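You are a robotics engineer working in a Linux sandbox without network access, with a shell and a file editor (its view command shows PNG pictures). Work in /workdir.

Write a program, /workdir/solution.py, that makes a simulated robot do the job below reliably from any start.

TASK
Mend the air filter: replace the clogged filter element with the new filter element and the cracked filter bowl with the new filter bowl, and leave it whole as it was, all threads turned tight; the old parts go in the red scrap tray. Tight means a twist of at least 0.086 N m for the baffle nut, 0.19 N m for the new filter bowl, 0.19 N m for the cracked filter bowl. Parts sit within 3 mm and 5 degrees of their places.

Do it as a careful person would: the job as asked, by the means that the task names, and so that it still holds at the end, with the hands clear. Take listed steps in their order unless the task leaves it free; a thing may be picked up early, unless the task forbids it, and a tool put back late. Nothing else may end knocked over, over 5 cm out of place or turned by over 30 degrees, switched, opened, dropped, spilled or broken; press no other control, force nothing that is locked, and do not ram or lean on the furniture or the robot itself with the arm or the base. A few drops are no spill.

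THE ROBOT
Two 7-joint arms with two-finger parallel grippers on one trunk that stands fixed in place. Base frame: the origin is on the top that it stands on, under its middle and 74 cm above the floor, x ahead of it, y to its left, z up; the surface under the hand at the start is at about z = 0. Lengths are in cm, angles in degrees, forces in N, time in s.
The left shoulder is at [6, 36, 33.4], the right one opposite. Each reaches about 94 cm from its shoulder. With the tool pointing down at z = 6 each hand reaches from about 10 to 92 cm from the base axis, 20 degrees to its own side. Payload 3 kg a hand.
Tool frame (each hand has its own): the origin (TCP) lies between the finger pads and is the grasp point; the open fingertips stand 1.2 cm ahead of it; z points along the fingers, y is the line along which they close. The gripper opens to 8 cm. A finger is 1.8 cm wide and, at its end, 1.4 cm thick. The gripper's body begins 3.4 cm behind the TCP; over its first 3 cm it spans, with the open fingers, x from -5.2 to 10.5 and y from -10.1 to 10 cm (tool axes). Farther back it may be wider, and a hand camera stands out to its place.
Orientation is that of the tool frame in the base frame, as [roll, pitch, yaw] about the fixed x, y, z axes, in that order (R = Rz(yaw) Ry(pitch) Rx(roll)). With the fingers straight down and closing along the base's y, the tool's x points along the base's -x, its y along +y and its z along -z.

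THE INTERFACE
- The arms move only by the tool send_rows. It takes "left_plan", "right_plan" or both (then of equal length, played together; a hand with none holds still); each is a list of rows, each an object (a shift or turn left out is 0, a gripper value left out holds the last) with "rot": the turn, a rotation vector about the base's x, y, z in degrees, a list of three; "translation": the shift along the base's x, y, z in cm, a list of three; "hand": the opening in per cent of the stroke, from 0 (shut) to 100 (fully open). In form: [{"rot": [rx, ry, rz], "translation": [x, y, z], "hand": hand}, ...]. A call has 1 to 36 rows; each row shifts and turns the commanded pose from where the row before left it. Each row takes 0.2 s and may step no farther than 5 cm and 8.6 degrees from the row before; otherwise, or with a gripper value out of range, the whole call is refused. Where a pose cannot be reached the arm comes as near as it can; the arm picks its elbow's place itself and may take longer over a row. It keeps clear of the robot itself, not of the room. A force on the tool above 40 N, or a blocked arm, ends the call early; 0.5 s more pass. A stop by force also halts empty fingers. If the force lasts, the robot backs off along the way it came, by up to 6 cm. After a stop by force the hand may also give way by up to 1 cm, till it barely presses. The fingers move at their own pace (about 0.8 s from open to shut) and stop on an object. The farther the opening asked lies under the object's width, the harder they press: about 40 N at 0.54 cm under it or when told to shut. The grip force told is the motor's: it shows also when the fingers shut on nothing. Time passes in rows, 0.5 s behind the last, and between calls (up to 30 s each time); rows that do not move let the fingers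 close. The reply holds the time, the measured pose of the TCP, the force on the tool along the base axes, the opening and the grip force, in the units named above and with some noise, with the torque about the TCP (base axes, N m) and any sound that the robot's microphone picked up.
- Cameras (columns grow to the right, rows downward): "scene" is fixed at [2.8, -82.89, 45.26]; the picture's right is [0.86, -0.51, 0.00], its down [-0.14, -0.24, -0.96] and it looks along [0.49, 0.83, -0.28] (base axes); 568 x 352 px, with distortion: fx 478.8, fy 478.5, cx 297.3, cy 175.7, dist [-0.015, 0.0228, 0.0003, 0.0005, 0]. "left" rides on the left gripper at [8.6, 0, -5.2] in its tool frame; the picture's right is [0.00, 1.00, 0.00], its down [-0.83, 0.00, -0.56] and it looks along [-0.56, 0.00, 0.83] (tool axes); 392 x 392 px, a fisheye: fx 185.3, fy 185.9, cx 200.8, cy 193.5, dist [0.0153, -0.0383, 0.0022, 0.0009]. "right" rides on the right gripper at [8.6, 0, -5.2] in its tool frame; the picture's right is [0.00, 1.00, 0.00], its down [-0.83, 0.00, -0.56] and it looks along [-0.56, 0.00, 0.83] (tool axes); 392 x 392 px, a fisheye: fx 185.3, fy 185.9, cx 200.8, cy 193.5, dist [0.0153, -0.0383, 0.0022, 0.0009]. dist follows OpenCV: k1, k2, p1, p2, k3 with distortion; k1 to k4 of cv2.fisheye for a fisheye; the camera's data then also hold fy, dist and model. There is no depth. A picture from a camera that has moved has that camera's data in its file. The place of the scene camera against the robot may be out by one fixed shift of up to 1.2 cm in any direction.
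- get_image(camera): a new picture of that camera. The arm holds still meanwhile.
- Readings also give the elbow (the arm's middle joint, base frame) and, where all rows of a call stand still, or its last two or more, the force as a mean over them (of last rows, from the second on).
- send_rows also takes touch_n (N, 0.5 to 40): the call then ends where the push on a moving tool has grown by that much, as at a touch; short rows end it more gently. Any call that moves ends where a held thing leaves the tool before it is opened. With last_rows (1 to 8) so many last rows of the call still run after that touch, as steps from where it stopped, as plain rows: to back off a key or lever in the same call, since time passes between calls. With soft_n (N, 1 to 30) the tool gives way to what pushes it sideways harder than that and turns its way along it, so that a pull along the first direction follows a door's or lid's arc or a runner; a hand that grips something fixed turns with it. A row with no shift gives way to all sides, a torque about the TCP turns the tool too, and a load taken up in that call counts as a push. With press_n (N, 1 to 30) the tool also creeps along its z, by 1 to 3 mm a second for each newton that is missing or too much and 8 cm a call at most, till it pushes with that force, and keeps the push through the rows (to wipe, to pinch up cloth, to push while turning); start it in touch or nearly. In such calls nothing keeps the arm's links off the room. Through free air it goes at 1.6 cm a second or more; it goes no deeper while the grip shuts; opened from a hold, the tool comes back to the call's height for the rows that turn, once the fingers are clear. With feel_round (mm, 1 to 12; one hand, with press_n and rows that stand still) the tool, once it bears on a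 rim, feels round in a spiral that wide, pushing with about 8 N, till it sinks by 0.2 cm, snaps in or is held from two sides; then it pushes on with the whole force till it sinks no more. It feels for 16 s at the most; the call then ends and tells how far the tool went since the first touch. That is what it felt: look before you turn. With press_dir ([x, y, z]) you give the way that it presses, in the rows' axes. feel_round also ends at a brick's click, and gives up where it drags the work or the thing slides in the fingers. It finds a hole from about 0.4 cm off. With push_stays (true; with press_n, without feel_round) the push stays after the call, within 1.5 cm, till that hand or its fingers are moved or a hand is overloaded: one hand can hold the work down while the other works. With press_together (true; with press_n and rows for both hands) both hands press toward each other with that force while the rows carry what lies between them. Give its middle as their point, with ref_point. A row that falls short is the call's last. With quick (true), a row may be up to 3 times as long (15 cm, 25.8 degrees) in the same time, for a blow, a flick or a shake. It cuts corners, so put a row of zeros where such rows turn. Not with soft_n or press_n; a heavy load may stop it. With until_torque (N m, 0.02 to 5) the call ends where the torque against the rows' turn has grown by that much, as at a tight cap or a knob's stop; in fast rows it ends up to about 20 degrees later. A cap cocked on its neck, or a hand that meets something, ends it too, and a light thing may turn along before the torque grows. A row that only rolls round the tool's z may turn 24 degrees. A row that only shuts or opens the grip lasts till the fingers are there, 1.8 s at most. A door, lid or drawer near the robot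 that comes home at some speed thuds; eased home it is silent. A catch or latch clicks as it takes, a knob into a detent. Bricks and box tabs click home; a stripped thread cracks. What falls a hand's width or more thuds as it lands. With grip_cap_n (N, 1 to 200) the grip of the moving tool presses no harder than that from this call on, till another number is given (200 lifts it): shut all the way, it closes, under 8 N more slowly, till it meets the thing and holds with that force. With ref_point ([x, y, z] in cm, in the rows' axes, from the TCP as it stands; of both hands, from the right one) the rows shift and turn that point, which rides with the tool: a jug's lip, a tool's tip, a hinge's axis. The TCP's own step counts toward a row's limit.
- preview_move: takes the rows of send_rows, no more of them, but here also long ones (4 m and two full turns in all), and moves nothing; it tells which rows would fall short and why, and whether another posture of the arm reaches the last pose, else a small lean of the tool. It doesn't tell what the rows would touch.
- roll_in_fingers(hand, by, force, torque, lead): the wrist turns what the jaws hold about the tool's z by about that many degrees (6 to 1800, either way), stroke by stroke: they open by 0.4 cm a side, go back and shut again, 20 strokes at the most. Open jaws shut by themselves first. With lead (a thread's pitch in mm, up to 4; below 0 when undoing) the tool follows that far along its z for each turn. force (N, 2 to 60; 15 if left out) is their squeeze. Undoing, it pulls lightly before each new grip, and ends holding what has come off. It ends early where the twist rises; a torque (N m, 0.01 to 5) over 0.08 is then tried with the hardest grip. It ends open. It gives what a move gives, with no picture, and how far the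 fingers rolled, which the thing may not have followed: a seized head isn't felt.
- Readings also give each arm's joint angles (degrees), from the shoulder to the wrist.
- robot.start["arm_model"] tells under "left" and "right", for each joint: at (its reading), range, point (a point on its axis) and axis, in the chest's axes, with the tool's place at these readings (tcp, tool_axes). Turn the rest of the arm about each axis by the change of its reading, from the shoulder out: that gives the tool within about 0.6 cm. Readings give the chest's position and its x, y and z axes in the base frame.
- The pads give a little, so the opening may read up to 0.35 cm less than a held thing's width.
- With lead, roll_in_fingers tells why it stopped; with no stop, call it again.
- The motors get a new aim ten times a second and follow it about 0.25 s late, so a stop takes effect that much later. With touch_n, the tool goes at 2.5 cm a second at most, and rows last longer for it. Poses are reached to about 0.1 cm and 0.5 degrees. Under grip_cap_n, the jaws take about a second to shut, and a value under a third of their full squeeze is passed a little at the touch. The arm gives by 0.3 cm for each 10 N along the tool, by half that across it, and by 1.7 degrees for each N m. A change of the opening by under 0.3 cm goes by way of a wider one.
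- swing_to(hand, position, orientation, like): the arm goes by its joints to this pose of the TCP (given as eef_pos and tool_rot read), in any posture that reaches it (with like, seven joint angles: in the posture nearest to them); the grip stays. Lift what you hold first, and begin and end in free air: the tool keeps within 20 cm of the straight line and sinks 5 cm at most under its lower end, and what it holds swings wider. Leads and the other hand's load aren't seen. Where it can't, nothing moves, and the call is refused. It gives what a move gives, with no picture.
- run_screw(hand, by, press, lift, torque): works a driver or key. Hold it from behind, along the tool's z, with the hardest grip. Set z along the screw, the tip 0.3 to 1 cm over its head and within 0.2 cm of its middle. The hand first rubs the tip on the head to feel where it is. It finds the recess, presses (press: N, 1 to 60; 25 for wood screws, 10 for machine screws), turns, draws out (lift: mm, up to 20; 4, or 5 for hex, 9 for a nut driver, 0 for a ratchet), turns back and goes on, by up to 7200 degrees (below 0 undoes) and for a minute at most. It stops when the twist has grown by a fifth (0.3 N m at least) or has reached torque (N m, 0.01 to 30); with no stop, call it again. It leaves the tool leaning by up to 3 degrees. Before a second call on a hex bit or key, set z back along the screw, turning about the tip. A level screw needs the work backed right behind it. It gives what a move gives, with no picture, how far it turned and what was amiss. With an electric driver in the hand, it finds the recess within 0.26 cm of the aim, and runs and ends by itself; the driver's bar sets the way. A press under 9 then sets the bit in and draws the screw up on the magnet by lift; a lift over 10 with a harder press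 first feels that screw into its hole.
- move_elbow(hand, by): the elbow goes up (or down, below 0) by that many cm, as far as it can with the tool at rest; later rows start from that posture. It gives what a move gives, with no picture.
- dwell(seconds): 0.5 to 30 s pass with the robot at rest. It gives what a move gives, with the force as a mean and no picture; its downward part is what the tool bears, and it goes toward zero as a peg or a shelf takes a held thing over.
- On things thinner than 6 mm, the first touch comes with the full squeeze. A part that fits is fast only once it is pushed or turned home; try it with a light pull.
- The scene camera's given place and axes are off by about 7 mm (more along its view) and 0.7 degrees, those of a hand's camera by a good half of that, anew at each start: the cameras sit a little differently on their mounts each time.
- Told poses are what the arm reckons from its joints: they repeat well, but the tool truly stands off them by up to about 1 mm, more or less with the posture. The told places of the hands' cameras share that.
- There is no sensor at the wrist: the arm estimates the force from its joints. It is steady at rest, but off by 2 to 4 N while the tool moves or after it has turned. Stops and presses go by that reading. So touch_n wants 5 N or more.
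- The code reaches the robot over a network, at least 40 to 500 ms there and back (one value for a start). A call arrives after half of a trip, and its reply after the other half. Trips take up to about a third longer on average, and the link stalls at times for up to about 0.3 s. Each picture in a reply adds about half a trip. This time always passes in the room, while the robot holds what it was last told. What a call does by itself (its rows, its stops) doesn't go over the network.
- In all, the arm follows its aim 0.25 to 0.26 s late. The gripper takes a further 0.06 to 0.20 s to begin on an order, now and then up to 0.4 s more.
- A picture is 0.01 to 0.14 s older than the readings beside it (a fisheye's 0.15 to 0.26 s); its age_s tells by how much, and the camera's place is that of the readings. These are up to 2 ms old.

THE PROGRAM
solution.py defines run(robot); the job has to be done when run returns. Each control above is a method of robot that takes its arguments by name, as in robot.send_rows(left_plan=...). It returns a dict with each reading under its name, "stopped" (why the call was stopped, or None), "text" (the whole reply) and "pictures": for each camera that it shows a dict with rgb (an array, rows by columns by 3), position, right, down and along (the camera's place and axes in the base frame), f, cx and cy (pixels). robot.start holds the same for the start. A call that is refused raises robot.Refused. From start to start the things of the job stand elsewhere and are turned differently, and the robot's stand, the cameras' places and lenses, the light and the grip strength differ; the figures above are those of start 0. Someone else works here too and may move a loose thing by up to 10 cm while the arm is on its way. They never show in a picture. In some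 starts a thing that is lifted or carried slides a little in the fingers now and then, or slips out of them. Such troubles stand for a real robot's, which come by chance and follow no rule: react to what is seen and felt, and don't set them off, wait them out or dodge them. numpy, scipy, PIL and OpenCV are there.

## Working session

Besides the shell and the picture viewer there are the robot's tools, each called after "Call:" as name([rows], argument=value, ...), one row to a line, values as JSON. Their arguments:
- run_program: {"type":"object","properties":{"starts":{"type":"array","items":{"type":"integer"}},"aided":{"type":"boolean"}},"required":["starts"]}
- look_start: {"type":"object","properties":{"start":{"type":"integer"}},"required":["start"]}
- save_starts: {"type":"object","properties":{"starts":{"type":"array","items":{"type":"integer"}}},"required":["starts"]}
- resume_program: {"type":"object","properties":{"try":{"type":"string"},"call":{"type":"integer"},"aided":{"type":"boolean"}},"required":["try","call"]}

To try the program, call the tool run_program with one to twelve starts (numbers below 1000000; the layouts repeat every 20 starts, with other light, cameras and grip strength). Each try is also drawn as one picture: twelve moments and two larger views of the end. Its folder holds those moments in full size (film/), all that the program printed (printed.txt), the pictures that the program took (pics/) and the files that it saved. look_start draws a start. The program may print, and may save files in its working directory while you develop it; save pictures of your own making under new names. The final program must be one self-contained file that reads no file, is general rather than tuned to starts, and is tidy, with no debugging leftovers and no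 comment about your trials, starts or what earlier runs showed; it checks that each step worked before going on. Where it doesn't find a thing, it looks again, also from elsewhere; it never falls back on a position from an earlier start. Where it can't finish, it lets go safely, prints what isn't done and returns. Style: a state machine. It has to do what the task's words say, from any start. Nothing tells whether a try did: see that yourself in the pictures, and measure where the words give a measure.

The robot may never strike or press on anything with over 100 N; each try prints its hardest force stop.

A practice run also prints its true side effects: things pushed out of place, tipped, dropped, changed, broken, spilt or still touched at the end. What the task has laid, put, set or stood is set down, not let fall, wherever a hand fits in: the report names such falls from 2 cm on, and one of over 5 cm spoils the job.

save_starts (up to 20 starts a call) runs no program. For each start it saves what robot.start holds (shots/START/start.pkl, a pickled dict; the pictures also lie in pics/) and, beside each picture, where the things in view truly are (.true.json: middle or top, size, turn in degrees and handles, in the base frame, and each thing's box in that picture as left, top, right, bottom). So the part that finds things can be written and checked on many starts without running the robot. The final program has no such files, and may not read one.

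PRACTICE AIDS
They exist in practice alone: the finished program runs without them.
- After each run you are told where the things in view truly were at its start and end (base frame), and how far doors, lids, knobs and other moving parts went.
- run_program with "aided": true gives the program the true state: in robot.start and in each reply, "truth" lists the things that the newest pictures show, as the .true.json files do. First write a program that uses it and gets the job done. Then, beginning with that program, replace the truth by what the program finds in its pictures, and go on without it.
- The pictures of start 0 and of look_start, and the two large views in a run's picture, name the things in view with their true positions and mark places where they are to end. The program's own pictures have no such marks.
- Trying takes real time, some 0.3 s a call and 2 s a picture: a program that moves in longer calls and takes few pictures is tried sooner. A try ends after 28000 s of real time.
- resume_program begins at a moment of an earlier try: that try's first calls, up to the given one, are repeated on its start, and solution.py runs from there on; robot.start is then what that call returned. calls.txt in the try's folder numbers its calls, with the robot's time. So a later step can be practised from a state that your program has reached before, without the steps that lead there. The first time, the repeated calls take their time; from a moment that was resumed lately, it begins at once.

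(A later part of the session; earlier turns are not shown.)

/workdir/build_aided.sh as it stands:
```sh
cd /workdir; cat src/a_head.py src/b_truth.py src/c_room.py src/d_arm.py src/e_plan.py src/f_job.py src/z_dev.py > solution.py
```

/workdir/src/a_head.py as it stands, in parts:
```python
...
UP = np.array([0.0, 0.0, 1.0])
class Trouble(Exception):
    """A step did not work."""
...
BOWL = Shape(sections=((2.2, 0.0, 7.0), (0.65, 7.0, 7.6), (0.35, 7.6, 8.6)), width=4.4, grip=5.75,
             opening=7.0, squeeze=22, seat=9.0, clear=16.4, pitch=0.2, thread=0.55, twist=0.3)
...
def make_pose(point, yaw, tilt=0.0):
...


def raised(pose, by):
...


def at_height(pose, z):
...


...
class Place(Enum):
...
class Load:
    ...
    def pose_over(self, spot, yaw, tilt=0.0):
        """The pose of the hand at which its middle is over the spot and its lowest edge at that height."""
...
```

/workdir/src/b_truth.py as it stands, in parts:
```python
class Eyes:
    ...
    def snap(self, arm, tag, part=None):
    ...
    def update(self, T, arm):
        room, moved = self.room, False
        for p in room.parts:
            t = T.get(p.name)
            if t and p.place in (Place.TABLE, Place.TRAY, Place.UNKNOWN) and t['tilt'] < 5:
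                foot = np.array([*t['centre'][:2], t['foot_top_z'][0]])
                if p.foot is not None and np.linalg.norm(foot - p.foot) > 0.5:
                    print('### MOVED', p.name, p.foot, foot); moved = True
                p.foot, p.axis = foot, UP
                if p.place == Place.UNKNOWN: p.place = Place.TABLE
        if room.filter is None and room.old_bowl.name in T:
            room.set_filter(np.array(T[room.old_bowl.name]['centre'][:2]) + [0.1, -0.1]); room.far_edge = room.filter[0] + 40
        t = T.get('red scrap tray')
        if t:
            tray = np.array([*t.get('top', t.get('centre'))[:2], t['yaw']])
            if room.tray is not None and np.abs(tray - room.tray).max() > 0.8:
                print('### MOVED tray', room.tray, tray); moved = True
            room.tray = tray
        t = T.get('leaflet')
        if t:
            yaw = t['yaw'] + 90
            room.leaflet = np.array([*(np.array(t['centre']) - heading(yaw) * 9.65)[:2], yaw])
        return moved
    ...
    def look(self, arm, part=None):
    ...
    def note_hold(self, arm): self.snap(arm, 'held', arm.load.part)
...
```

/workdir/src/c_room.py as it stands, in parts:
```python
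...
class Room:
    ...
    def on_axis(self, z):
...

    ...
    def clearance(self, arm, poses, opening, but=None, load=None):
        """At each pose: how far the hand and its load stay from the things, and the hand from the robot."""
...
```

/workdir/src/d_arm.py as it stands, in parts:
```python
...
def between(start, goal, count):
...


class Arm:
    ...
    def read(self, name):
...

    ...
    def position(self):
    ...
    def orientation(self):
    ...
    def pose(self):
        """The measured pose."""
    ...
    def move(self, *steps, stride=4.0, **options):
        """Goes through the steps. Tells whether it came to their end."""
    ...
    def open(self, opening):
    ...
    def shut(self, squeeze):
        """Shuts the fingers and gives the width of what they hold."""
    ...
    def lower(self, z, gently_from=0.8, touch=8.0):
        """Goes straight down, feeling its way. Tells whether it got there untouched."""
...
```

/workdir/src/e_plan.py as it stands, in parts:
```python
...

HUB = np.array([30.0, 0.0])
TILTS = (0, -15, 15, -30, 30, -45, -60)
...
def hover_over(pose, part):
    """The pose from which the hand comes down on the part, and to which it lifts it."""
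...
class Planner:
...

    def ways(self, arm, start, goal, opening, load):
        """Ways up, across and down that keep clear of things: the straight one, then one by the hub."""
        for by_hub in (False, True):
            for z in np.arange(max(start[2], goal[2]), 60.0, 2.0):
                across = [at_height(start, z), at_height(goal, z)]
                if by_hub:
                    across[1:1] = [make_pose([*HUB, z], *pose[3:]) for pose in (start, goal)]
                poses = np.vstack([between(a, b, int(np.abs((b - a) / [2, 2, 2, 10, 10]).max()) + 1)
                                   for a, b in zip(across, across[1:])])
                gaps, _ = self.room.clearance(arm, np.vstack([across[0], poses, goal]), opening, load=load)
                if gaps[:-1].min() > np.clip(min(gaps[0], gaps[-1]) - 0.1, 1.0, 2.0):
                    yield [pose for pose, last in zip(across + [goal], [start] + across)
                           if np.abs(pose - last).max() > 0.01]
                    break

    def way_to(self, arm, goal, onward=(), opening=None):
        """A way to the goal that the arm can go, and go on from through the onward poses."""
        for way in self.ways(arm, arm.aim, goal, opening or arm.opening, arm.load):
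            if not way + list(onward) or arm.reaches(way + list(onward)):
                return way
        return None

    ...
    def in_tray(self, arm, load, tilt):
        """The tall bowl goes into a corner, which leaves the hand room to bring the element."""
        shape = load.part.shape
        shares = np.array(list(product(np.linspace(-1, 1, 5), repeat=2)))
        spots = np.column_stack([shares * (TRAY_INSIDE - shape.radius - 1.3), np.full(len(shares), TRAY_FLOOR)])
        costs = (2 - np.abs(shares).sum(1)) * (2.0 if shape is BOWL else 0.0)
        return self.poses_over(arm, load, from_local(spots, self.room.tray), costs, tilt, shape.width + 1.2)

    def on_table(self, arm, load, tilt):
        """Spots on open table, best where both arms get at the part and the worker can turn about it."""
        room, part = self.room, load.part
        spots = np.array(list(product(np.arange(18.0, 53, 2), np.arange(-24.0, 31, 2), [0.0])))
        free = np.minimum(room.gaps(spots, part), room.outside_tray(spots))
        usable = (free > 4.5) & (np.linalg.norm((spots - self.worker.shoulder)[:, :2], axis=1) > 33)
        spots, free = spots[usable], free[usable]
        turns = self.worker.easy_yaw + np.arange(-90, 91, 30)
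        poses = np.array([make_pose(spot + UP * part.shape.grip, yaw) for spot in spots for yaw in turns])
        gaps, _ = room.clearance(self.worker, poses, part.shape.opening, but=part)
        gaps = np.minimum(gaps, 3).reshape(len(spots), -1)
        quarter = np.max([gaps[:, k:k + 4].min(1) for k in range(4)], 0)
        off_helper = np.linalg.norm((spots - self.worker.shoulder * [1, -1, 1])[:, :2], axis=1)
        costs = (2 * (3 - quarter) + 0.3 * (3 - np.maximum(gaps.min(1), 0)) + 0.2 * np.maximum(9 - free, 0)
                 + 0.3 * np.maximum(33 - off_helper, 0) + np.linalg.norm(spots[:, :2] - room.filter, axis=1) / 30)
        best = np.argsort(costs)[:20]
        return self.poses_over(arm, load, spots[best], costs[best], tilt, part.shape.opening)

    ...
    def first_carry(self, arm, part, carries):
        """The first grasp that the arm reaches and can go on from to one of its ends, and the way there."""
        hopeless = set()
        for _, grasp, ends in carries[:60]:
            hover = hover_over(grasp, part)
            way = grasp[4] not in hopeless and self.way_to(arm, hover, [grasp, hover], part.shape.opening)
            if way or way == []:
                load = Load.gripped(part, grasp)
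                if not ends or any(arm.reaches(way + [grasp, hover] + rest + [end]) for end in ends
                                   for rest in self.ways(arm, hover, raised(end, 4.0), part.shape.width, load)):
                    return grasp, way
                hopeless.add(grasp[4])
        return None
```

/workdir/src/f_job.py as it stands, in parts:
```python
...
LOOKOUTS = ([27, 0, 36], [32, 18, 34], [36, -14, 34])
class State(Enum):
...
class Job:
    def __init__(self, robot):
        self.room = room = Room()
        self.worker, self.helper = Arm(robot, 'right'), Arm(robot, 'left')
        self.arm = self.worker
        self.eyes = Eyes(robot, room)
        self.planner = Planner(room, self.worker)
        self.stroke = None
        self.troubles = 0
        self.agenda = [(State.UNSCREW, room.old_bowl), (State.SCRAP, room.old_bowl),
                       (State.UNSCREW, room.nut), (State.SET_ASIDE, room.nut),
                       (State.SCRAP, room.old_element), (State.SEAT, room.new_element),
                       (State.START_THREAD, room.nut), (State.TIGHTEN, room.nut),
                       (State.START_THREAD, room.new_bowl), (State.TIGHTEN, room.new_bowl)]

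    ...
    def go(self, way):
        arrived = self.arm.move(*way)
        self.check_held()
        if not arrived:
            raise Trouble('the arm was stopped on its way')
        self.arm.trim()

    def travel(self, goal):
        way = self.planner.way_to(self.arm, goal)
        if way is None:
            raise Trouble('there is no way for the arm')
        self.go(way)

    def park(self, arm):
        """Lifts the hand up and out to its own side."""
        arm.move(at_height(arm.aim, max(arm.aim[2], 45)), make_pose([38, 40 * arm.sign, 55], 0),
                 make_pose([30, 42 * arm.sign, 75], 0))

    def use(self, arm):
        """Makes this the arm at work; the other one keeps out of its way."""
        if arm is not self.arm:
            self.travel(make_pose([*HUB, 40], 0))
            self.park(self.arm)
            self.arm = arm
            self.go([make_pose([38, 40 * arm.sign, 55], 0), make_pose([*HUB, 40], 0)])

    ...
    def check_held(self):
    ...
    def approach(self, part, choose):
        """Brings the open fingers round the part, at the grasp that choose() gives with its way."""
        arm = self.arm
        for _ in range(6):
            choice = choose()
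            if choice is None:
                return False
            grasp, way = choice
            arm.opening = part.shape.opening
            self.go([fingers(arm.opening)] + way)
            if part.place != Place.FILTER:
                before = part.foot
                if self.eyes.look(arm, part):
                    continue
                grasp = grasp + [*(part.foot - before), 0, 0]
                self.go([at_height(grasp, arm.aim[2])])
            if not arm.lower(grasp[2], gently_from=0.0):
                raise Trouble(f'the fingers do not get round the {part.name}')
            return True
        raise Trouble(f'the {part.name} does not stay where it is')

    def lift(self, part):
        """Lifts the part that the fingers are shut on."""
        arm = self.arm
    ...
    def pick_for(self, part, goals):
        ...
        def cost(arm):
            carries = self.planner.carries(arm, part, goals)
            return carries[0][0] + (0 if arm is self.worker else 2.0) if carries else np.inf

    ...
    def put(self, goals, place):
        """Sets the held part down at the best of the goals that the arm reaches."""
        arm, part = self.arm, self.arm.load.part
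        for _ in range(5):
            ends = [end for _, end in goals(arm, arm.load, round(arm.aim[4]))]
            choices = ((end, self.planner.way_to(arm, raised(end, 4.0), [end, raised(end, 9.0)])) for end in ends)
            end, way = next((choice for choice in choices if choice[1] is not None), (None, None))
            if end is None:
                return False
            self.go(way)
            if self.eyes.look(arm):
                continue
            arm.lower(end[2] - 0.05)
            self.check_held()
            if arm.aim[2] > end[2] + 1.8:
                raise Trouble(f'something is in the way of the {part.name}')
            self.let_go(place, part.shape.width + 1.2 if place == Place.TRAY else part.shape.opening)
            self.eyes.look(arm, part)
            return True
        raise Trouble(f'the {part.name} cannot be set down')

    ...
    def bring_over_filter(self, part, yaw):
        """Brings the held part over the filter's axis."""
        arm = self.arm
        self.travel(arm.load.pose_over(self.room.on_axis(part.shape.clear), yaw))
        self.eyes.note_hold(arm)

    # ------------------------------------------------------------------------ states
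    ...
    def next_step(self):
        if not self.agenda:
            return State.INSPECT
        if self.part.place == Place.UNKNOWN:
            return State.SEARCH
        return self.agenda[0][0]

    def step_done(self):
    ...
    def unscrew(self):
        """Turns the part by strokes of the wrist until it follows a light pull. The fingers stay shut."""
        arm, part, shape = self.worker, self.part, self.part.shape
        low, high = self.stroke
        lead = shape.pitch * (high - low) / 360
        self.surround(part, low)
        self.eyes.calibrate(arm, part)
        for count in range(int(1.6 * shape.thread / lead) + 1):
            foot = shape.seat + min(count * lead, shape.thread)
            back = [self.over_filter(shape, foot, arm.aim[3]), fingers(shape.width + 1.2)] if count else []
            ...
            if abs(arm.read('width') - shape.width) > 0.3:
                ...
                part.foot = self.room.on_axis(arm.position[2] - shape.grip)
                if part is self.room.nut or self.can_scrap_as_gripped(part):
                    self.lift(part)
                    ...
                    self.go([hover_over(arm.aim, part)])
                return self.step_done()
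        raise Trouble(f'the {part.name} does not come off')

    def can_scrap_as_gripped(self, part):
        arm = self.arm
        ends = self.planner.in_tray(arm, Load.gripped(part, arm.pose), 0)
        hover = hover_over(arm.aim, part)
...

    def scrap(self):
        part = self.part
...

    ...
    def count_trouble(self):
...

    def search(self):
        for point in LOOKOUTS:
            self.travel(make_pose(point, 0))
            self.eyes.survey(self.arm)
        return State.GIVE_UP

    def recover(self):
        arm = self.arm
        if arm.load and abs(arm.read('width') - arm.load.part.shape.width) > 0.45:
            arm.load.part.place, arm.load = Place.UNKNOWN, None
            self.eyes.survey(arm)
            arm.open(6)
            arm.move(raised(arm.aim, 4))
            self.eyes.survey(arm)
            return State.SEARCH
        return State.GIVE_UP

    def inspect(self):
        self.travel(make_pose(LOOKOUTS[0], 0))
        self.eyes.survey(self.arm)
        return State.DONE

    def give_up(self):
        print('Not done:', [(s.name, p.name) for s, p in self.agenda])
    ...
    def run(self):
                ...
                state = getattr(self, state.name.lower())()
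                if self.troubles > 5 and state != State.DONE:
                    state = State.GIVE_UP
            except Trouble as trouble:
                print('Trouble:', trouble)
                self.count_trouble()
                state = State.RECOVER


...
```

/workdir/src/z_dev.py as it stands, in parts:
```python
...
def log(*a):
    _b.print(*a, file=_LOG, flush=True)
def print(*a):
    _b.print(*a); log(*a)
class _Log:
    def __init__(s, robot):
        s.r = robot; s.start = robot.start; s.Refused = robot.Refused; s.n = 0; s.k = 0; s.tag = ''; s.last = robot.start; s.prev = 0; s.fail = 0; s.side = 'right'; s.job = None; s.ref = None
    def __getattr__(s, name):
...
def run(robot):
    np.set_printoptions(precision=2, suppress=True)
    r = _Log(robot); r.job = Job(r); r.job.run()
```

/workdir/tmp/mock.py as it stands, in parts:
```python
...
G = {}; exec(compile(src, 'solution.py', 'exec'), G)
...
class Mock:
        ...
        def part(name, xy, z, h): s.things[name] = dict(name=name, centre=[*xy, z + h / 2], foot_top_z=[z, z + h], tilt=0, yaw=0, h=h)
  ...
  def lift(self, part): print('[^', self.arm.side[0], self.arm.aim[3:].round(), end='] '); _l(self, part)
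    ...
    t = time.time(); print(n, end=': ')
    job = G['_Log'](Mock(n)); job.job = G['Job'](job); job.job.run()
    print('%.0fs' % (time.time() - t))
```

```bash
cd /workdir && python3 - <<'E'
s=open('src/e_plan.py').read()
a=s.index('    def ways('); b=s.index('    def way_to(')
s=s[:a]+'''    def leg(self, arm, start, goal, opening, load):
        """The lowest way up, across and down that keeps clear of things."""
        for z in np.arange(max(start[2], goal[2]), 60.0, 2.0):
            ends = at_height(start, z), at_height(goal, z)
            poses = between(*ends, int(np.abs((ends[1] - ends[0]) / [2, 2, 2, 10, 10]).max()) + 1)
            gaps, _ = self.room.clearance(arm, np.vstack([ends[0], poses, goal]), opening, load=load)
            if gaps[:-1].min() > np.clip(min(gaps[0], gaps[-1]) - 0.1, 1.0, 2.0):
                return [pose for pose, last in zip((*ends, goal), (start, *ends)) if np.abs(pose - last).max() > 0.01]
        return None

    def hub(self, arm, opening, load):
        """The lowest place between the arms at which the hand is free to turn and to lean."""
        for z in np.arange(14.0, 44.0, 2.0):
            poses = [make_pose([*HUB, z], yaw, tilt) for yaw in range(0, 360, 20) for tilt in (-45, 0, 30)]
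            if self.room.clearance(arm, poses, opening, load=load)[0].min() > 2.0:
                break
        return np.array([*HUB, z])

    def ways(self, arm, start, goal, opening, load):
        """The straight way; then ways on which the hand turns at the start, at the hub or at the goal."""
        def stations():
            yield []
            yield [make_pose(self.hub(arm, opening, load), *pose[3:]) for pose in (start, goal)]
            for share in (0.5, 0.0, 1.0):
                point = start[:3] + share * (goal - start)[:3]
                point[2] = max(start[2], goal[2])
                yield [make_pose(point, *pose[3:]) for pose in (start, goal)]

        for between_them in stations():
            way, last = [], start
            for station in between_them + [goal]:
                if station is not goal:
                    station = self.lifted_clear(arm, station, opening, load)
                leg = self.leg(arm, last, station, opening, load)
                if leg is None:
                    break
                way, last = way + leg, station
            else:
                yield way

    def lifted_clear(self, arm, pose, opening, load):
        poses = [raised(pose, by) for by in range(0, 40, 2)]
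        return poses[np.argmax(self.room.clearance(arm, poses, opening, load=load)[0] > 2.0)]

'''+s[b:]
s=s.replace('''        """The straight way; then ways on which the hand turns at the start, at the hub or at the goal."""
        def stations():
            yield []
            yield [make_pose(self.hub(arm, opening, load), *pose[3:]) for pose in (start, goal)]
            for share in (0.5, 0.0, 1.0):
                point = start[:3] + share * (goal - start)[:3]
                point[2] = max(start[2], goal[2])
                yield [make_pose(point, *pose[3:]) for pose in (start, goal)]

        for between_them in stations():
            way, last = [], start
            for station in between_them + [goal]:
                if station is not goal:
                    station = self.lifted_clear(arm, station, opening, load)
                leg = self.leg(arm, last, station, opening, load)
                if leg is None:
                    break
                way, last = way + leg, station
            else:
                yield way

    def lifted_clear(self, arm, pose, opening, load):
        poses = [raised(pose, by) for by in range(0, 40, 2)]
        return poses[np.argmax(self.room.clearance(arm, poses, opening, load=load)[0] > 2.0)]
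''','''        """The straight way, then ways by a point between the arms at which the hand turns."""
        for hub in (None, *HUBS):
            stations = [start, goal]
            if hub is not None:
                turn = between(make_pose([*hub, 0], *start[3:]), make_pose([*hub, 0], *goal[3:]), 12)
                z = next(z for z in np.arange(max(min(start[2], goal[2]), 14.0), 200.0, 2.0) if z > 50 or
                         self.room.clearance(arm, raised(turn, z), opening, load=load)[0].min() > 2.0)
                stations[1:1] = [make_pose([*hub, z], *pose[3:]) for pose in (start, goal)]
            legs = [self.leg(arm, *ends, opening, load) for ends in zip(stations, stations[1:])]
            if None not in legs:
                yield sum(legs, [])
''')
a=s.index('    def hub('); b=s.index('    def ways(')
s=s[:a]+s[b:]
s=s.replace("HUB = np.array([30.0, 0.0])","HUBS = ((30.0, 0.0), (36.0, -14.0), (28.0, 14.0))")
s=s.replace('''        """The tall bowl goes into a corner, which leaves the hand room to bring the element."""
''','')
s=s.replace('''        costs = (2 - np.abs(shares).sum(1)) * (2.0 if shape is BOWL else 0.0)
''','''        costs = 0.3 * (2 - np.abs(shares).sum(1))
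''')
s=s.replace("+ 0.2 * np.maximum(9 - free, 0)","+ 0.3 * np.maximum(8 + part.shape.height / 2 - free, 0)")
s=s.replace("np.arange(18.0, 53, 2), np.arange(-24.0, 31, 2)","np.arange(18.0, 55, 2), np.arange(-32.0, 33, 2)")
s=s.replace("+ 0.3 * np.maximum(33 - off_helper, 0)","+ 0.1 * np.maximum(33 - off_helper, 0)")
s=s.replace("""for rest in self.ways(arm, hover, raised(end, 4.0), part.shape.width, load)):""","""for rest in islice(self.ways(arm, hover, raised(end, 4.0), part.shape.width, load), 2)):""")
open('src/e_plan.py','w').write(s)

s=open('src/f_job.py').read()
s=s.replace("""[(State.UNSCREW, room.old_bowl), (State.SCRAP, room.old_bowl),
                       (State.UNSCREW, room.nut), (State.SET_ASIDE, room.nut),
                       (State.SCRAP, room.old_element), (State.SEAT, room.new_element),
""","""[(State.UNSCREW, room.old_bowl), (State.SET_ASIDE, room.old_bowl),
                       (State.UNSCREW, room.nut), (State.SET_ASIDE, room.nut),
                       (State.SCRAP, room.old_element), (State.SCRAP, room.old_bowl),
                       (State.SEAT, room.new_element),
""")
s=s.replace("[*HUB, 40]","[*HUBS[0], 40]")
a=s.index("                if part is self.room.nut or self.can"); b=s.index("    def scrap(")
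s=s[:a]+'''                self.step_done()
                self.lift(part)
                return State.NEXT_STEP
        raise Trouble(f'the {part.name} does not come off')

'''+s[b:]
s=s.replace("follows a light pull. The fingers stay shut.","follows a light pull, and lifts it off.")
s=s.replace("(0 if arm is self.worker else 2.0)","(0 if arm is self.worker else 8.0)")
s=s.replace("""            if not arm.lower(grasp[2], gently_from=0.0):
                raise Trouble(f'the fingers do not get round the {part.name}')
            return True
""","""            if not arm.lower(grasp[2], gently_from=0.0):
                raise Trouble(f'the fingers do not get round the {part.name}')
            if part.place == Place.FILTER or self.eyes.is_between_fingers(arm, part):
                return True
            self.go([hover_over(arm.aim, part)])
            self.eyes.look(arm, part)
""")
s=s.replace("""            self.go(way)
            if self.eyes.look(arm):
                continue
""","""            self.go(way)
            if self.eyes.look(arm):
                continue
            self.eyes.check_hold(arm)
            end = arm.load.pose_over(spot, *end[3:])
""")
s=s.replace("""            if end is None:
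                return False
            self.go(way)
""","""            if end is None:
                return False
            spot = end[:3] - arm.load.pose_over(np.zeros(3), *end[3:])[:3]
            self.go(way)
""")
s=s.replace("""            arm.lower(end[2] - 0.05)
""","""            arm.lower(end[2] - 0.05, gently_from=1.2)
""")
s=s.replace("""        self.travel(arm.load.pose_over(self.room.on_axis(part.shape.clear), yaw))
        self.eyes.note_hold(arm)
""","""        self.travel(arm.load.pose_over(self.room.on_axis(part.shape.clear + 1.0), yaw))
        self.eyes.check_hold(arm)
        self.go([arm.load.pose_over(self.room.on_axis(part.shape.clear), yaw)])
""")
s=s.replace("""        self.check_held()
        self.eyes.note_hold(arm)
        self.let_go""","""        self.check_held()
        self.eyes.check_hold(arm)
        self.let_go""")
s=s.replace("""        self.check_held()
        self.eyes.note_hold(arm)
        turn""","""        self.check_held()
        self.eyes.check_hold(arm)
        turn""")
a=s.index("    def search("); b=s.index("    def inspect(")
s=s[:a]+'''    def search(self):
        self.count_trouble()
        if self.eyes.search(self.arm, self.part):
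            return State.NEXT_STEP
        for point in LOOKOUTS:
            self.travel(make_pose(point, 0))
            if self.eyes.search(self.arm, self.part):
                return State.NEXT_STEP
        return State.GIVE_UP

    def recover(self):
        """Gets the hand clear, with what it still holds; the step is then taken up anew."""
        arm = self.arm
        if arm.load and abs(arm.read('width') - arm.load.part.shape.width) > 0.45:
            arm.load.part.place, arm.load = Place.UNKNOWN, None
        if not arm.load:
            arm.open(max(arm.read('width') + 1.2, self.part.shape.width + 1.2))
        near_filter = np.linalg.norm(arm.aim[:2] - self.room.filter) < 6
        arm.move(at_height(arm.aim, max(arm.aim[2], 23.0 if near_filter else 13.5)), stride=2.0)
        self.eyes.look(arm)
        return State.NEXT_STEP

'''+s[b:]
s=s.replace("""        if self.part.place == Place.UNKNOWN:
            return State.SEARCH
""","""        if self.troubles > 5:
            return State.GIVE_UP
        if self.part.place == Place.UNKNOWN:
            return State.SEARCH
""")
s=s.replace("""                if self.troubles > 5 and state != State.DONE:
                    state = State.GIVE_UP
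""","")
s=s.replace("                state = State.RECOVER\n","                state = State.RECOVER if self.stroke else State.GIVE_UP\n")
open('src/f_job.py','w').write(s)

s=open('src/b_truth.py').read()
s=s.replace("""                p.foot, p.axis = foot, UP
                if p.place == Place.UNKNOWN: p.place = Place.TABLE
""","""                p.foot, p.axis = foot, UP
                p.place = Place.FILTER if foot[2] > 5 else Place.TRAY if foot[2] > 0.2 else Place.TABLE
            elif t and p.place in (Place.TABLE, Place.TRAY, Place.UNKNOWN): print('### LYING', t)
""")
s+='''    def is_between_fingers(self, arm, part):
        t = self.snap(arm, 'between', part).get(part.name)
        return bool(t) and np.linalg.norm(np.array(t['centre'][:2]) - arm.position[:2]) < 0.5
    def check_hold(self, arm):
        load = arm.load
        t = self.snap(arm, 'held', load.part).get(load.part.name)
        if t:
            foot = arm.orientation.inv().apply(np.array([*t['centre'][:2], t['foot_top_z'][0]]) - arm.position)
            if np.linalg.norm(foot - load.foot) > 0.2: load.foot = foot
    def search(self, arm, part):
        self.update(self.snap(arm, 'search', part), arm)
        return part.place != Place.UNKNOWN
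'''
open('src/b_truth.py','w').write(s)
s=open('src/z_dev.py').read()
s=s.replace("def print(*a):\n    _b.print(*a); log(*a)","def print(*a):\n    _b.print(*a); log(*a)\n    if a[0] == 'Trouble:' and _R.prev: log(f'      previews {_R.prev} failed {_R.fail}: {_R.why}')")
s=s.replace("s.ref = None","s.why = ''").replace("    r = _Log(robot); r.job","    global _R\n    _R = r = _Log(robot); r.job")
open('src/z_dev.py','w').write(s)
s=open('tmp/mock.py').read()
s=s.replace("job = G['_Log'](Mock(n));","G['_R'] = job = G['_Log'](Mock(n));")
open('tmp/mock.py','w').write(s)
E
sh build_aided.sh; python3 tmp/mock.py 2>&1 | cut -c1-250
```

```text
0: ^cb:r(180,0) vTA(42,32) ^bn:r(180,0) vTA(44,2) ^ce:r(90,0) vTR(32,-13) ^cb:r(90,0) vTR(35,-19) ^ne:r(15,0) vFI(32,16) ^bn:r(180,0) ^nb:r(180,0) inspect 3s
1: ^cb:r(180,0) vTA(46,-4) ^bn:r(180,0) vTA(46,-20) ^ce:r(90,0) vTR(27,-8) ^cb:r(90,0) vTR(30,-12) ^ne:r(0,0) vFI(27,21) ^bn:r(180,0) ^nb:r(105,0) inspect 2s
2: ^cb:r(180,0) vTA(52,-22) ^bn:r(180,0) vTA(26,28) ^ce:r(90,0) vTR(32,-18) ^cb:r(90,0) vTR(35,-22) ^ne:r(45,0) vFI(32,11) ^bn:r(180,0) ^nb:r(90,0) inspect 3s
3: ^cb:r(180,0) vTA(34,28) ^bn:r(180,0) vTA(40,-32) ^ce:r(90,0) vTR(38,-10) ^cb:r(90,0) vTR(37,-16) ^ne:r(60,0) vFI(27,11) ^bn:r(180,0) ^nb:r(135,0) inspect 4s
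4: ^cb:r(180,0) vTA(40,-2) ^bn:r(180,0) vTA(34,-18) ^ce:r(90,0) vTR(20,-5) ^cb:r(90,0) vTR(22,-0) ^ne:r(-30,0) vFI(17,21) ^bn:r(180,0) ^nb:r(135,0) inspect 3s
5: ^cb:r(180,0) vTA(54,-30) ^bn:r(180,0) vTA(32,28) ^ce:r(90,0) vTR(36,-23) ^cb:r(90,-15) vTR(31,-27) ^ne:r(90,0) vFI(32,6) ^bn:r(180,0) ^nb:r(210,0) inspect 3s
6: ^cb:r(180,0) vTA(40,32) ^bn:r(180,0) vTA(52,-22) ^ce:r(90,0) vTR(32,-13) ^cb:r(90,0) vTR(35,-19) ^ne:r(120,0) vFI(32,16) ^bn:r(180,0) ^nb:r(180,0) inspect 3s
7: ^cb:r(180,0) vTA(42,32) ^bn:r(180,0) vTA(52,-26) ^ce:r(90,0) vTR(32,-13) ^cb:r(90,0) vTR(35,-19) ^ne:r(90,0) vFI(32,16) ^bn:r(180,0) ^nb:r(90,0) inspect 3s
8: ^cb:r(180,0) vTA(36,-16) ^bn:r(180,0) vTA(42,-30) ^ce:r(90,-15) vTR(17,-13) ^cb:r(90,-30) vTR(20,-17) ^ne:r(60,0) vFI(17,16) ^bn:r(180,0) ^nb:r(-15,0) inspect 3s
9: ^cb:r(180,0) vTA(48,-22) ^bn:r(180,0) vTA(30,32) ^ce:r(90,0) vTR(31,-8) ^cb:r(90,0) vTR(33,-13) ^ne:r(15,0) vFI(22,16) ^bn:r(180,0) ^nb:r(210,0) inspect 3s
10: ^cb:r(180,0) vTA(46,-26) ^bn:r(180,0) vTA(30,32) ^ce:r(90,0) vTR(30,-14) ^cb:r(90,-15) vTR(28,-20) ^ne:r(60,0) vFI(32,6) ^bn:r(180,0) ^nb:r(90,0) inspect 3s
11: ^cb:r(180,0) vTA(40,32) ^bn:r(180,0) vTA(26,24) ^ce:l(-90,0) vTR(22,-23) ^cb:l(-90,0) vTR(25,-27) ^ne:r(225,15) vTA(38,30) ^ne:r(180,0) vFI(22,6) ^bn:r(180,0) ^nb:r(195,0) inspect 4s
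12: ^cb:r(180,0) vTA(52,-4) ^bn:r(180,0) vTA(22,6) ^ce:r(90,0) vTR(32,-8) ^cb:r(90,0) vTR(35,-14) ^ne:r(15,15) vTA(48,-2) ^ne:r(180,0) vFI(32,21) ^bn:r(180,0) ^nb:r(225,0) inspect 4s
13: ^cb:r(180,0) vTA(46,-4) ^bn:r(180,0) vTA(46,-20) ^ce:r(90,0) vTR(27,-8) ^cb:r(90,0) vTR(30,-12) ^ne:r(-15,0) vFI(27,21) ^bn:r(180,0) ^nb:r(120,0) inspect 3s
14: ^cb:r(180,0) vTA(36,-20) ^bn:r(180,0) vTA(44,-32) ^ce:r(90,-30) vTR(17,-15) ^cb:l(-90,0) vTR(16,-22) ^ne:r(30,-15) vTA(34,-18) ^ne:r(180,0) vFI(17,11) ^bn:r(180,0) ^nb:r(45,0) inspect 5s
15: ^cb:r(180,0) vTA(34,24) ^bn:r(180,0) vTA(52,-18) ^ce:r(90,0) vTR(34,-19) ^cb:r(90,0) vTR(36,-23) ^ne:r(30,-45) vTA(36,22) ^ne:r(180,0) vFI(27,6) ^bn:r(180,0) ^nb:r(180,0) inspect 4s
16: ^cb:r(180,0) vTA(38,-26) ^bn:r(180,0) vTA(18,24) ^ce:l(-120,0) vTR(8,-20) ^cb:l(-60,0) vTR(10,-15) ^ne:l(-75,-30) vTA(40,-28) ^ne:r(180,0) vFI(12,6) ^bn:r(15,0) ^nb:r(135,0) inspect 4s
17: ^cb:r(180,0) vTA(46,-16) ^bn:r(180,0) vTA(44,-32) ^ce:r(90,0) vTR(29,-16) ^cb:r(90,-15) vTR(28,-22) ^ne:r(225,0) vFI(27,11) ^bn:r(180,0) ^nb:r(180,0) inspect 3s
18: ^cb:r(180,0) vTA(42,-12) ^bn:r(180,0) vTA(42,-28) ^ce:r(90,-15) vTR(24,-16) ^cb:l(-90,0) vTR(23,-22) ^ne:r(90,0) vFI(22,11) ^bn:r(180,0) ^nb:r(-15,0) inspect 3s
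19: ^cb:r(180,0) vTA(34,-14) ^bn:r(180,0) vTA(48,-20) ^ce:r(90,0) vTR(18,-2) ^cb:r(90,0) vTR(17,2) ^ne:r(120,0) vFI(22,16) ^bn:r(180,0) ^nb:r(-45,0) inspect 3s
```

Call:
run_program(starts=[128,134,136,138,131,123,137,120,124,126,129,133], aided=true)

```text
start 128: the program ran to its end; ended at 572 s after 231 calls; force stops 0; side effects: none; picture: runs/022_start128/film.png
truly, at the start (base frame, cm): new filter element middle [9.3, 1.1, 1.6], turned 29.0 degrees; new filter bowl middle [32.4, -0.2, 4.3], turned 167.0 degrees; cracked filter bowl middle [17.0, 16.0, 13.3], turned -90.0 degrees; red scrap tray top [17.0, -15.0, 0.4], turned -90.0 degrees; leaflet middle [47.5, 24.0, 13.3], turned -92.0 degrees
truly, at the end (base frame, cm): new filter element middle [17.0, 16.0, 12.0], turned 29.0 degrees; baffle nut middle [17.0, 16.0, 14.4], turned 0.0 degrees; new filter bowl middle [17.0, 16.0, 13.3], turned -176.0 degrees; clogged filter element middle [16.9, -12.8, 2.0], turned -90.0 degrees; cracked filter bowl middle [19.5, -16.8, 4.7], turned -13.0 degrees; red scrap tray top [17.0, -15.0, 0.4], turned -90.0 degrees; red scrap tray middle [17.0, -15.0, 1.3], turned -90.0 degrees; leaflet middle [47.5, 24.0, 13.3], turned -92.0 degrees
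^cb:r(180,0) vTA(36,-16) ^bn:r(180,0) vTA(40,-32) ^ce:r(90,-15) vTR(17,-13) ^cb:r(90,-30) vTR(20,-17) ^ne:r(45,0) vFI(17,16) ^bn:r(180,0) ^nb:r(-15,0) inspect

start 134: the program ran to its end; ended at 614 s after 260 calls; force stops 0; side effects: none; picture: runs/022_start134/film.png
truly, at the start (base frame, cm): new filter element middle [1.5, 10.1, 1.6], turned 51.0 degrees; new filter bowl middle [18.1, -2.0, 4.3], turned 71.0 degrees; cracked filter bowl middle [17.0, 11.0, 13.3], turned -90.0 degrees; red scrap tray top [17.0, -20.0, 0.4], turned -90.0 degrees; leaflet middle [45.0, 14.6, 13.3], turned -79.0 degrees
truly, at the end (base frame, cm): new filter element middle [17.0, 11.0, 12.0], turned 111.0 degrees; baffle nut middle [17.0, 11.0, 14.4], turned 179.0 degrees; new filter bowl middle [17.0, 11.0, 13.3], turned 28.0 degrees; clogged filter element middle [17.0, -15.5, 2.0], turned -90.0 degrees; cracked filter bowl middle [15.7, -21.9, 4.7], turned 2.0 degrees; red scrap tray top [17.0, -20.0, 0.4], turned -90.0 degrees; leaflet middle [45.0, 14.6, 13.3], turned -79.0 degrees; red scrap tray middle [17.0, -20.0, 1.3], turned -90.0 degrees
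^cb:r(180,0) vTA(36,-20) ^bn:r(180,0) ### SLID p016 held baffle nut  [17.2, 11.0, 15.4] yaw -83.0 tilt 0 z [14.6, 16.2] INHAND [ 0.18  0.01 -0.07]
  85  195.6 r n9 [44.06, -32.06, 2.87] yaw 90 tilt -0 F [-0.3, -0.4, 0.7] Tz -0.06 w 0.0 25.4 {'touch_n': 8.0} STOP stopped in row 1 (right hand): the held thing left the tool; the commanded pose is now the measured one 
Trouble: the baffle nut has left the fingers
recover ### MOVED baffle nut [17.02 10.99 14.53] [ 44.  -32.1   0. ]
^ce:r(90,-30) vTR(17,-16) ^cb:l(-90,0) vTR(16,-22) ^ne:r(30,-15) vTA(34,-18) ^ne:r(180,0) vFI(17,11) ^bn:r(180,0) ^nb:r(45,0) inspect

start 136: the program ran to its end; ended at 323 s after 340 calls; force stops 0; side effects: none; picture: runs/022_start136/film.png
truly, at the start (base frame, cm): new filter element middle [15.9, -3.4, 1.6], turned 117.0 degrees; new filter bowl middle [24.1, 4.2, 4.3], turned 30.0 degrees; cracked filter bowl middle [12.0, 6.0, 13.3], turned -90.0 degrees; red scrap tray top [7.7, -17.3, 0.4], turned 91.0 degrees; leaflet middle [40.8, 7.4, 13.3], turned -84.0 degrees
truly, at the end (base frame, cm): new filter element middle [12.0, 6.0, 12.0], turned 117.0 degrees; baffle nut middle [10.4, 26.9, 0.8], turned 23.0 degrees; new filter bowl middle [24.1, 4.2, 4.3], turned 30.0 degrees; cracked filter bowl middle [9.0, -17.3, 4.7], turned -29.0 degrees; red scrap tray top [7.7, -17.3, 0.4], turned 91.0 degrees; leaflet middle [40.8, 7.4, 13.3], turned -84.0 degrees; red scrap tray middle [7.7, -17.3, 1.3], turned 91.0 degrees
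^cb:r(180,0) vTA(38,-26) ^bn:r(180,0) vTA(18,24) ^ce:l(-120,0) vTR(9,-17) ^cb:l(-60,0) vTR(9,-17) ^ne:r(75,0) vFI(12,6) ### MOVED baffle nut [18.1 24.   0. ] [10.4 26.9  0. ]
Trouble: the baffle nut is out of reach
recover Trouble: the baffle nut is out of reach
recover Trouble: the baffle nut is out of reach
recover give_up Not done: [('START_THREAD', 'baffle nut'), ('TIGHTEN', 'baffle nut'), ('START_THREAD', 'new filter bowl'), ('TIGHTEN', 'new filter bowl')]

start 138: the program ran to its end; ended at 532 s after 268 calls; force stops 0; side effects: none; picture: runs/022_start138/film.png
truly, at the start (base frame, cm): new filter element middle [26.4, -4.1, 1.6], turned 177.0 degrees; new filter bowl middle [9.0, 4.6, 4.3], turned 130.0 degrees; cracked filter bowl middle [22.0, 11.0, 13.3], turned -90.0 degrees; red scrap tray top [22.0, -20.0, 0.4], turned -90.0 degrees; leaflet middle [47.9, 22.6, 13.3], turned -93.0 degrees
truly, at the end (base frame, cm): new filter element middle [22.0, 11.0, 12.0], turned 176.0 degrees; baffle nut middle [22.0, 11.0, 14.4], turned 173.0 degrees; new filter bowl middle [22.0, 11.0, 13.3], turned 57.0 degrees; clogged filter element middle [23.8, -15.5, 2.0], turned -105.0 degrees; cracked filter bowl middle [23.3, -21.9, 4.7], turned 60.0 degrees; red scrap tray top [22.0, -20.0, 0.4], turned -90.0 degrees; red scrap tray middle [22.0, -20.0, 1.3], turned -90.0 degrees; leaflet middle [47.9, 22.6, 13.3], turned -93.0 degrees
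^cb:r(180,0) vTA(42,-12) ^bn:r(180,0) vTA(42,-28) ^ce:r(90,-15) vTR(24,-16) ### MOVED cracked filter bowl [ 42.1 -12.    0. ] [ 36.6 -13.4   0. ]
### MOVED cracked filter bowl [ 36.6 -13.4   0. ] [ 32.4 -14.6   0. ]
^cb:l(-150,0) vTR(23,-22) ^ne:r(180,0) vFI(22,11) ^bn:r(180,0)  228  428.9 r n15 [9.02, 4.67, 13.46] yaw 165 tilt 0 F [0.2, -0.2, 0.6] Tz 0.01 w 7.04 0.0   {'right hand out of reach, approached as far as the arm can': "row 15 (row 15: the arm would meet the robot's body; short by 0.7 cm and 0.0 degrees)"}
Trouble: the arm was stopped on its way
recover ^nb:r(75,0) inspect

start 131: the program ran to its end; ended at 557 s after 254 calls; force stops 0; side effects: none; picture: runs/022_start131/film.png
truly, at the start (base frame, cm): new filter element middle [31.5, 7.6, 1.6], turned -15.0 degrees; new filter bowl middle [12.5, 10.0, 4.3], turned -5.0 degrees; cracked filter bowl middle [22.0, 6.0, 13.3], turned -90.0 degrees; red scrap tray top [22.0, -25.0, 0.4], turned -90.0 degrees; leaflet middle [49.7, -2.9, 13.3], turned -97.0 degrees; red scrap tray middle [22.0, -25.0, 1.3], turned -90.0 degrees
truly, at the end (base frame, cm): new filter element middle [22.0, 6.0, 12.0], turned -150.0 degrees; baffle nut middle [22.0, 6.0, 14.4], turned -12.0 degrees; new filter bowl middle [22.0, 6.0, 13.3], turned 162.0 degrees; clogged filter element middle [22.1, -22.8, 2.0], turned -90.0 degrees; cracked filter bowl middle [24.7, -26.8, 4.7], turned -14.0 degrees; red scrap tray top [22.0, -25.0, 0.4], turned -90.0 degrees; leaflet middle [49.7, -2.9, 13.3], turned -97.0 degrees; red scrap tray middle [22.0, -25.0, 1.3], turned -90.0 degrees
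^cb:r(180,0) vTA(40,32) ^bn:r(180,0) vTA(26,24) ^ce:l(-90,0) vTR(22,-23) ^cb:l(-90,0) vTR(25,-27) ^ne:r(225,15) vTA(38,30) ^ne:r(180,0) vFI(22,6) ^bn:r(180,0) ^nb:r(195,0) inspect

start 123: the program ran to its end; ended at 519 s after 226 calls; force stops 0; side effects: none; picture: runs/022_start123/film.png
truly, at the start (base frame, cm): new filter element middle [11.5, 2.6, 1.6], turned -126.0 degrees; new filter bowl middle [37.6, 7.8, 4.3], turned 154.0 degrees; cracked filter bowl middle [27.0, 11.0, 13.3], turned -90.0 degrees; red scrap tray top [38.6, -12.3, 0.4], turned 100.0 degrees; leaflet middle [57.2, 22.7, 13.3], turned -86.0 degrees; red scrap tray middle [38.6, -12.3, 1.3], turned 100.0 degrees
truly, at the end (base frame, cm): new filter element middle [27.0, 11.0, 12.0], turned -126.0 degrees; baffle nut middle [27.0, 11.0, 14.4], turned -9.0 degrees; new filter bowl middle [27.0, 11.0, 13.3], turned 21.0 degrees; clogged filter element middle [38.2, -10.0, 2.0], turned -90.0 degrees; cracked filter bowl middle [36.7, -16.2, 4.7], turned 1.0 degrees; red scrap tray top [38.6, -12.3, 0.4], turned 100.0 degrees; red scrap tray middle [38.6, -12.3, 1.3], turned 100.0 degrees
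^cb:r(180,0) vTA(34,28) ^bn:r(180,0) vTA(40,-32) ^ce:r(90,0) vTR(38,-10) ^cb:r(90,0) vTR(37,-16) ^ne:r(60,0) vFI(27,11) ^bn:r(180,0) ^nb:r(135,0) inspect

start 137: the program ran to its end; ended at 505 s after 227 calls; force stops 0; side effects: none; picture: runs/022_start137/film.png
truly, at the start (base frame, cm): new filter element middle [34.1, 18.9, 1.6], turned 99.0 degrees; new filter bowl middle [28.0, -6.7, 4.3], turned 22.0 degrees; cracked filter bowl middle [27.0, 11.0, 13.3], turned -90.0 degrees; red scrap tray top [27.0, -20.0, 0.4], turned -90.0 degrees; leaflet middle [50.8, 18.7, 13.3], turned -92.0 degrees
truly, at the end (base frame, cm): new filter element middle [27.0, 11.0, 12.0], turned 53.0 degrees; baffle nut middle [27.0, 11.0, 14.4], turned -15.0 degrees; new filter bowl middle [27.0, 11.0, 13.3], turned -155.0 degrees; clogged filter element middle [28.8, -15.5, 2.0], turned -90.0 degrees; cracked filter bowl middle [28.3, -21.8, 4.7], turned 135.0 degrees; red scrap tray top [27.0, -20.0, 0.4], turned -90.0 degrees; red scrap tray middle [27.0, -20.0, 1.3], turned -90.0 degrees; leaflet middle [50.8, 18.7, 13.3], turned -92.0 degrees
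^cb:r(180,0) vTA(46,-16) ^bn:r(180,0) vTA(44,-32) ^ce:r(90,0) vTR(29,-15) ^cb:r(90,-15) vTR(28,-22) ^ne:r(225,0) vFI(27,11) ^bn:r(180,0) ^nb:r(180,0) inspect

start 120: the program ran to its end; ended at 474 s after 227 calls; force stops 0; side effects: none; picture: runs/022_start120/film.png
truly, at the start (base frame, cm): new filter element middle [50.5, 12.0, 1.6], turned 72.0 degrees; new filter bowl middle [23.9, -2.9, 4.3], turned 43.0 degrees; cracked filter bowl middle [32.0, 16.0, 13.3], turned -90.0 degrees; red scrap tray top [32.0, -15.0, 0.4], turned -90.0 degrees; leaflet middle [65.7, 12.3, 13.3], turned -88.0 degrees; red scrap tray middle [32.0, -15.0, 1.3], turned -90.0 degrees
truly, at the end (base frame, cm): new filter element middle [32.0, 16.0, 12.0], turned 72.0 degrees; baffle nut middle [32.0, 16.0, 14.4], turned -11.0 degrees; new filter bowl middle [32.0, 16.0, 13.3], turned -133.0 degrees; clogged filter element middle [32.1, -12.8, 2.0], turned -90.0 degrees; cracked filter bowl middle [34.6, -18.5, 4.7], turned 1.0 degrees; red scrap tray top [32.0, -15.0, 0.4], turned -90.0 degrees; red scrap tray middle [32.0, -15.0, 1.3], turned -90.0 degrees
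^cb:r(180,0) ### SLID p011 put cracked filter bowl  [42.1, 31.9, 8.2] yaw 1.0 tilt 0 z [3.9, 12.5] INHAND [ 0.18 -0.03  0.12]
### SLID p012 held cracked filter bowl  [42.1, 31.9, 8.2] yaw 1.0 tilt 0 z [3.9, 12.5] INHAND [ 0.18 -0.03  0.12]
vTA(42,32) ^bn:r(180,0) vTA(44,2) ^ce:r(90,0) vTR(32,-13) ^cb:r(90,0) vTR(35,-19) ^ne:r(15,0) vFI(32,16) ^bn:r(180,0) ^nb:r(180,0) inspect

start 124: the program ran to its end; ended at 61 s after 65 calls; force stops 0; side effects: none; picture: runs/022_start124/film.png
truly, at the start (base frame, cm): new filter element middle [29.9, 24.0, 1.6], turned 100.0 degrees; new filter bowl middle [21.4, 9.2, 4.3], turned 14.0 degrees; cracked filter bowl middle [17.0, 21.0, 13.3], turned -90.0 degrees; red scrap tray top [19.3, -3.4, 0.4], turned 14.0 degrees; leaflet middle [46.9, 32.3, 13.3], turned -95.0 degrees
truly, at the end (base frame, cm): new filter element middle [29.9, 24.0, 1.6], turned 100.0 degrees; new filter bowl middle [21.4, 9.2, 4.3], turned 14.0 degrees; cracked filter bowl middle [17.0, 21.0, 13.3], turned -90.0 degrees; red scrap tray top [19.3, -3.4, 0.4], turned 14.0 degrees; red scrap tray middle [19.3, -3.4, 1.3], turned 14.0 degrees; leaflet middle [46.9, 32.3, 13.3], turned -95.0 degrees
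  22   26.1 r n4 [17.12, 20.9, 22.19] yaw 98 tilt 0 F [-2.5, 3.0, -1.9] Tz 0.14 w 7.99 0.0   {'right hand out of reach, approached as far as the arm can': 'row 2 (row 2: the arm would meet the other arm; short by 0.0 cm and 9.0 degrees)'}
Trouble: the arm was stopped on its way
recover   24   28.6 r n1 [17.11, 20.9, 22.18] yaw 99 tilt 0 F [-2.7, 2.9, -1.8] Tz 0.11 w 7.99 0.1   {'right hand out of reach, approached as far as the arm can': 'row 1 (row 1: the arm would meet the other arm; short by 0.8 cm and 0.0 degrees)'}
Trouble: there is no way for the arm
recover   32   35.1 r n1 [17.11, 20.9, 22.18] yaw 99 tilt 0 F [-2.7, 3.2, -1.7] Tz 0.07 w 6.81 0.2   {'right hand out of reach, approached as far as the arm can': 'row 1 (row 1: the arm would meet the other arm; short by 0.8 cm and 0.0 degrees)'}
Trouble: there is no way for the arm
recover   40   41.3 r n1 [17.11, 20.9, 22.18] yaw 99 tilt 0 F [-3.3, 2.6, -2.0] Tz 0.13 w 6.81 0.1   {'right hand out of reach, approached as far as the arm can': 'row 1 (row 1: the arm would meet the other arm; short by 0.8 cm and 0.0 degrees)'}
Trouble: there is no way for the arm
recover   48   47.8 r n1 [17.11, 20.9, 22.18] yaw 99 tilt 0 F [-2.9, 2.3, -2.3] Tz 0.03 w 6.81 0.1   {'right hand out of reach, approached as far as the arm can': 'row 1 (row 1: the arm would meet the other arm; short by 0.8 cm and 0.0 degrees)'}
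Trouble: there is no way for the arm
recover   56   54.1 r n1 [17.11, 20.9, 22.18] yaw 99 tilt 0 F [-3.2, 2.8, -2.6] Tz -0.03 w 6.81 0.1   {'right hand out of reach, approached as far as the arm can': 'row 1 (row 1: the arm would meet the other arm; short by 0.8 cm and 0.0 degrees)'}
Trouble: there is no way for the arm
recover   64   60.5 r n1 [17.11, 20.9, 22.18] yaw 99 tilt 0 F [-3.3, 3.1, -2.4] Tz 0.09 w 6.81 0.0   {'right hand out of reach, approached as far as the arm can': 'row 1 (row 1: the arm would meet the other arm; short by 0.8 cm and 0.0 degrees)'}
give_up Not done: [('UNSCREW', 'cracked filter bowl'), ('SET_ASIDE', 'cracked filter bowl'), ('UNSCREW', 'baffle nut'), ('SET_ASIDE', 'baffle nut'), ('SCRAP', 'clogged filter element'), ('SCRAP', 'cracked filter bowl'), ('SEAT', 'new filter element'), ('START_THREAD', 'baffle nut'), ('TIGHTEN', 'baffle nut'), ('START_THREAD', 'new filter bowl'), ('TIGHTEN', 'new filter bowl')]

start 126: the program ran to its end; ended at 536 s after 227 calls; force stops 0; side effects: none; picture: runs/022_start126/film.png
truly, at the start (base frame, cm): new filter element middle [27.7, 1.2, 1.6], turned 23.0 degrees; new filter bowl middle [40.8, 0.5, 4.3], turned 75.0 degrees; cracked filter bowl middle [32.0, 16.0, 13.3], turned -90.0 degrees; red scrap tray top [32.0, -15.0, 0.4], turned -90.0 degrees; leaflet middle [65.3, 11.6, 13.3], turned -85.0 degrees
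truly, at the end (base frame, cm): new filter element middle [32.0, 16.0, 12.0], turned 23.0 degrees; baffle nut middle [32.0, 16.0, 14.4], turned -12.0 degrees; new filter bowl middle [32.0, 16.0, 13.3], turned -102.0 degrees; clogged filter element middle [32.0, -12.8, 2.0], turned -90.0 degrees; cracked filter bowl middle [34.6, -18.6, 4.7], turned 1.0 degrees; red scrap tray top [32.0, -15.0, 0.4], turned -90.0 degrees; red scrap tray middle [32.0, -15.0, 1.3], turned -90.0 degrees
^cb:r(180,0) vTA(40,32) ^bn:r(180,0) vTA(52,-22) ^ce:r(90,0) vTR(32,-13) ^cb:r(90,0) vTR(35,-19) ^ne:r(120,0) vFI(32,16) ^bn:r(180,0) ^nb:r(180,0) inspect

start 129: the program ran to its end; ended at 498 s after 231 calls; force stops 0; side effects: none; picture: runs/022_start129/film.png
truly, at the start (base frame, cm): new filter element middle [11.6, 11.7, 1.6], turned -61.0 degrees; new filter bowl middle [34.8, 8.8, 4.3], turned -110.0 degrees; cracked filter bowl middle [22.0, 16.0, 13.3], turned -90.0 degrees; red scrap tray top [30.3, -9.7, 0.4], turned -16.0 degrees; leaflet middle [52.4, 13.7, 13.3], turned -87.0 degrees; red scrap tray middle [30.3, -9.7, 1.3], turned -16.0 degrees
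truly, at the end (base frame, cm): new filter element middle [22.0, 16.0, 12.0], turned -61.0 degrees; baffle nut middle [22.0, 16.0, 14.4], turned -2.0 degrees; new filter bowl middle [22.0, 16.0, 13.3], turned 43.0 degrees; clogged filter element middle [30.8, -8.0, 2.0], turned -90.0 degrees; cracked filter bowl middle [33.1, -13.2, 4.7], turned 61.0 degrees; red scrap tray top [30.3, -9.7, 0.4], turned -16.0 degrees; red scrap tray middle [30.3, -9.7, 1.3], turned -16.0 degrees; leaflet middle [52.4, 13.7, 13.3], turned -87.0 degrees
^cb:r(180,0) vTA(48,-22) ^bn:r(180,0) vTA(30,32) ^ce:r(90,0) vTR(31,-8) ### MOVED cracked filter bowl [ 48.  -21.9   0. ] [ 51.4 -31.1   0. ]
^cb:r(30,0) vTR(33,-13) ^ne:r(15,0) vFI(22,16) ^bn:r(180,0) ^nb:r(210,0) inspect

start 133: the program ran to its end; ended at 493 s after 225 calls; force stops 0; side effects: none; picture: runs/022_start133/film.png
truly, at the start (base frame, cm): new filter element middle [16.7, 13.6, 1.6], turned 63.0 degrees; new filter bowl middle [36.2, 16.8, 4.3], turned -114.0 degrees; cracked filter bowl middle [27.0, 21.0, 13.3], turned -90.0 degrees; red scrap tray top [27.0, -10.0, 0.4], turned -90.0 degrees; leaflet middle [54.8, 29.4, 13.3], turned -101.0 degrees
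truly, at the end (base frame, cm): new filter element middle [27.0, 21.0, 12.0], turned 78.0 degrees; baffle nut middle [27.0, 21.0, 14.4], turned -11.0 degrees; new filter bowl middle [27.0, 21.0, 13.3], turned 130.0 degrees; clogged filter element middle [27.0, -7.8, 2.0], turned -90.0 degrees; cracked filter bowl middle [29.6, -11.8, 4.7], turned 0.0 degrees; red scrap tray top [27.0, -10.0, 0.4], turned -90.0 degrees; red scrap tray middle [27.0, -10.0, 1.3], turned -90.0 degrees
^cb:r(180,0) vTA(46,-4) ^bn:r(180,0) vTA(46,-20) ^ce:r(90,0) vTR(27,-8) ^cb:r(90,0) vTR(30,-12) ^ne:r(-15,0) vFI(27,21) ^bn:r(180,0) ^nb:r(120,0) inspect
```

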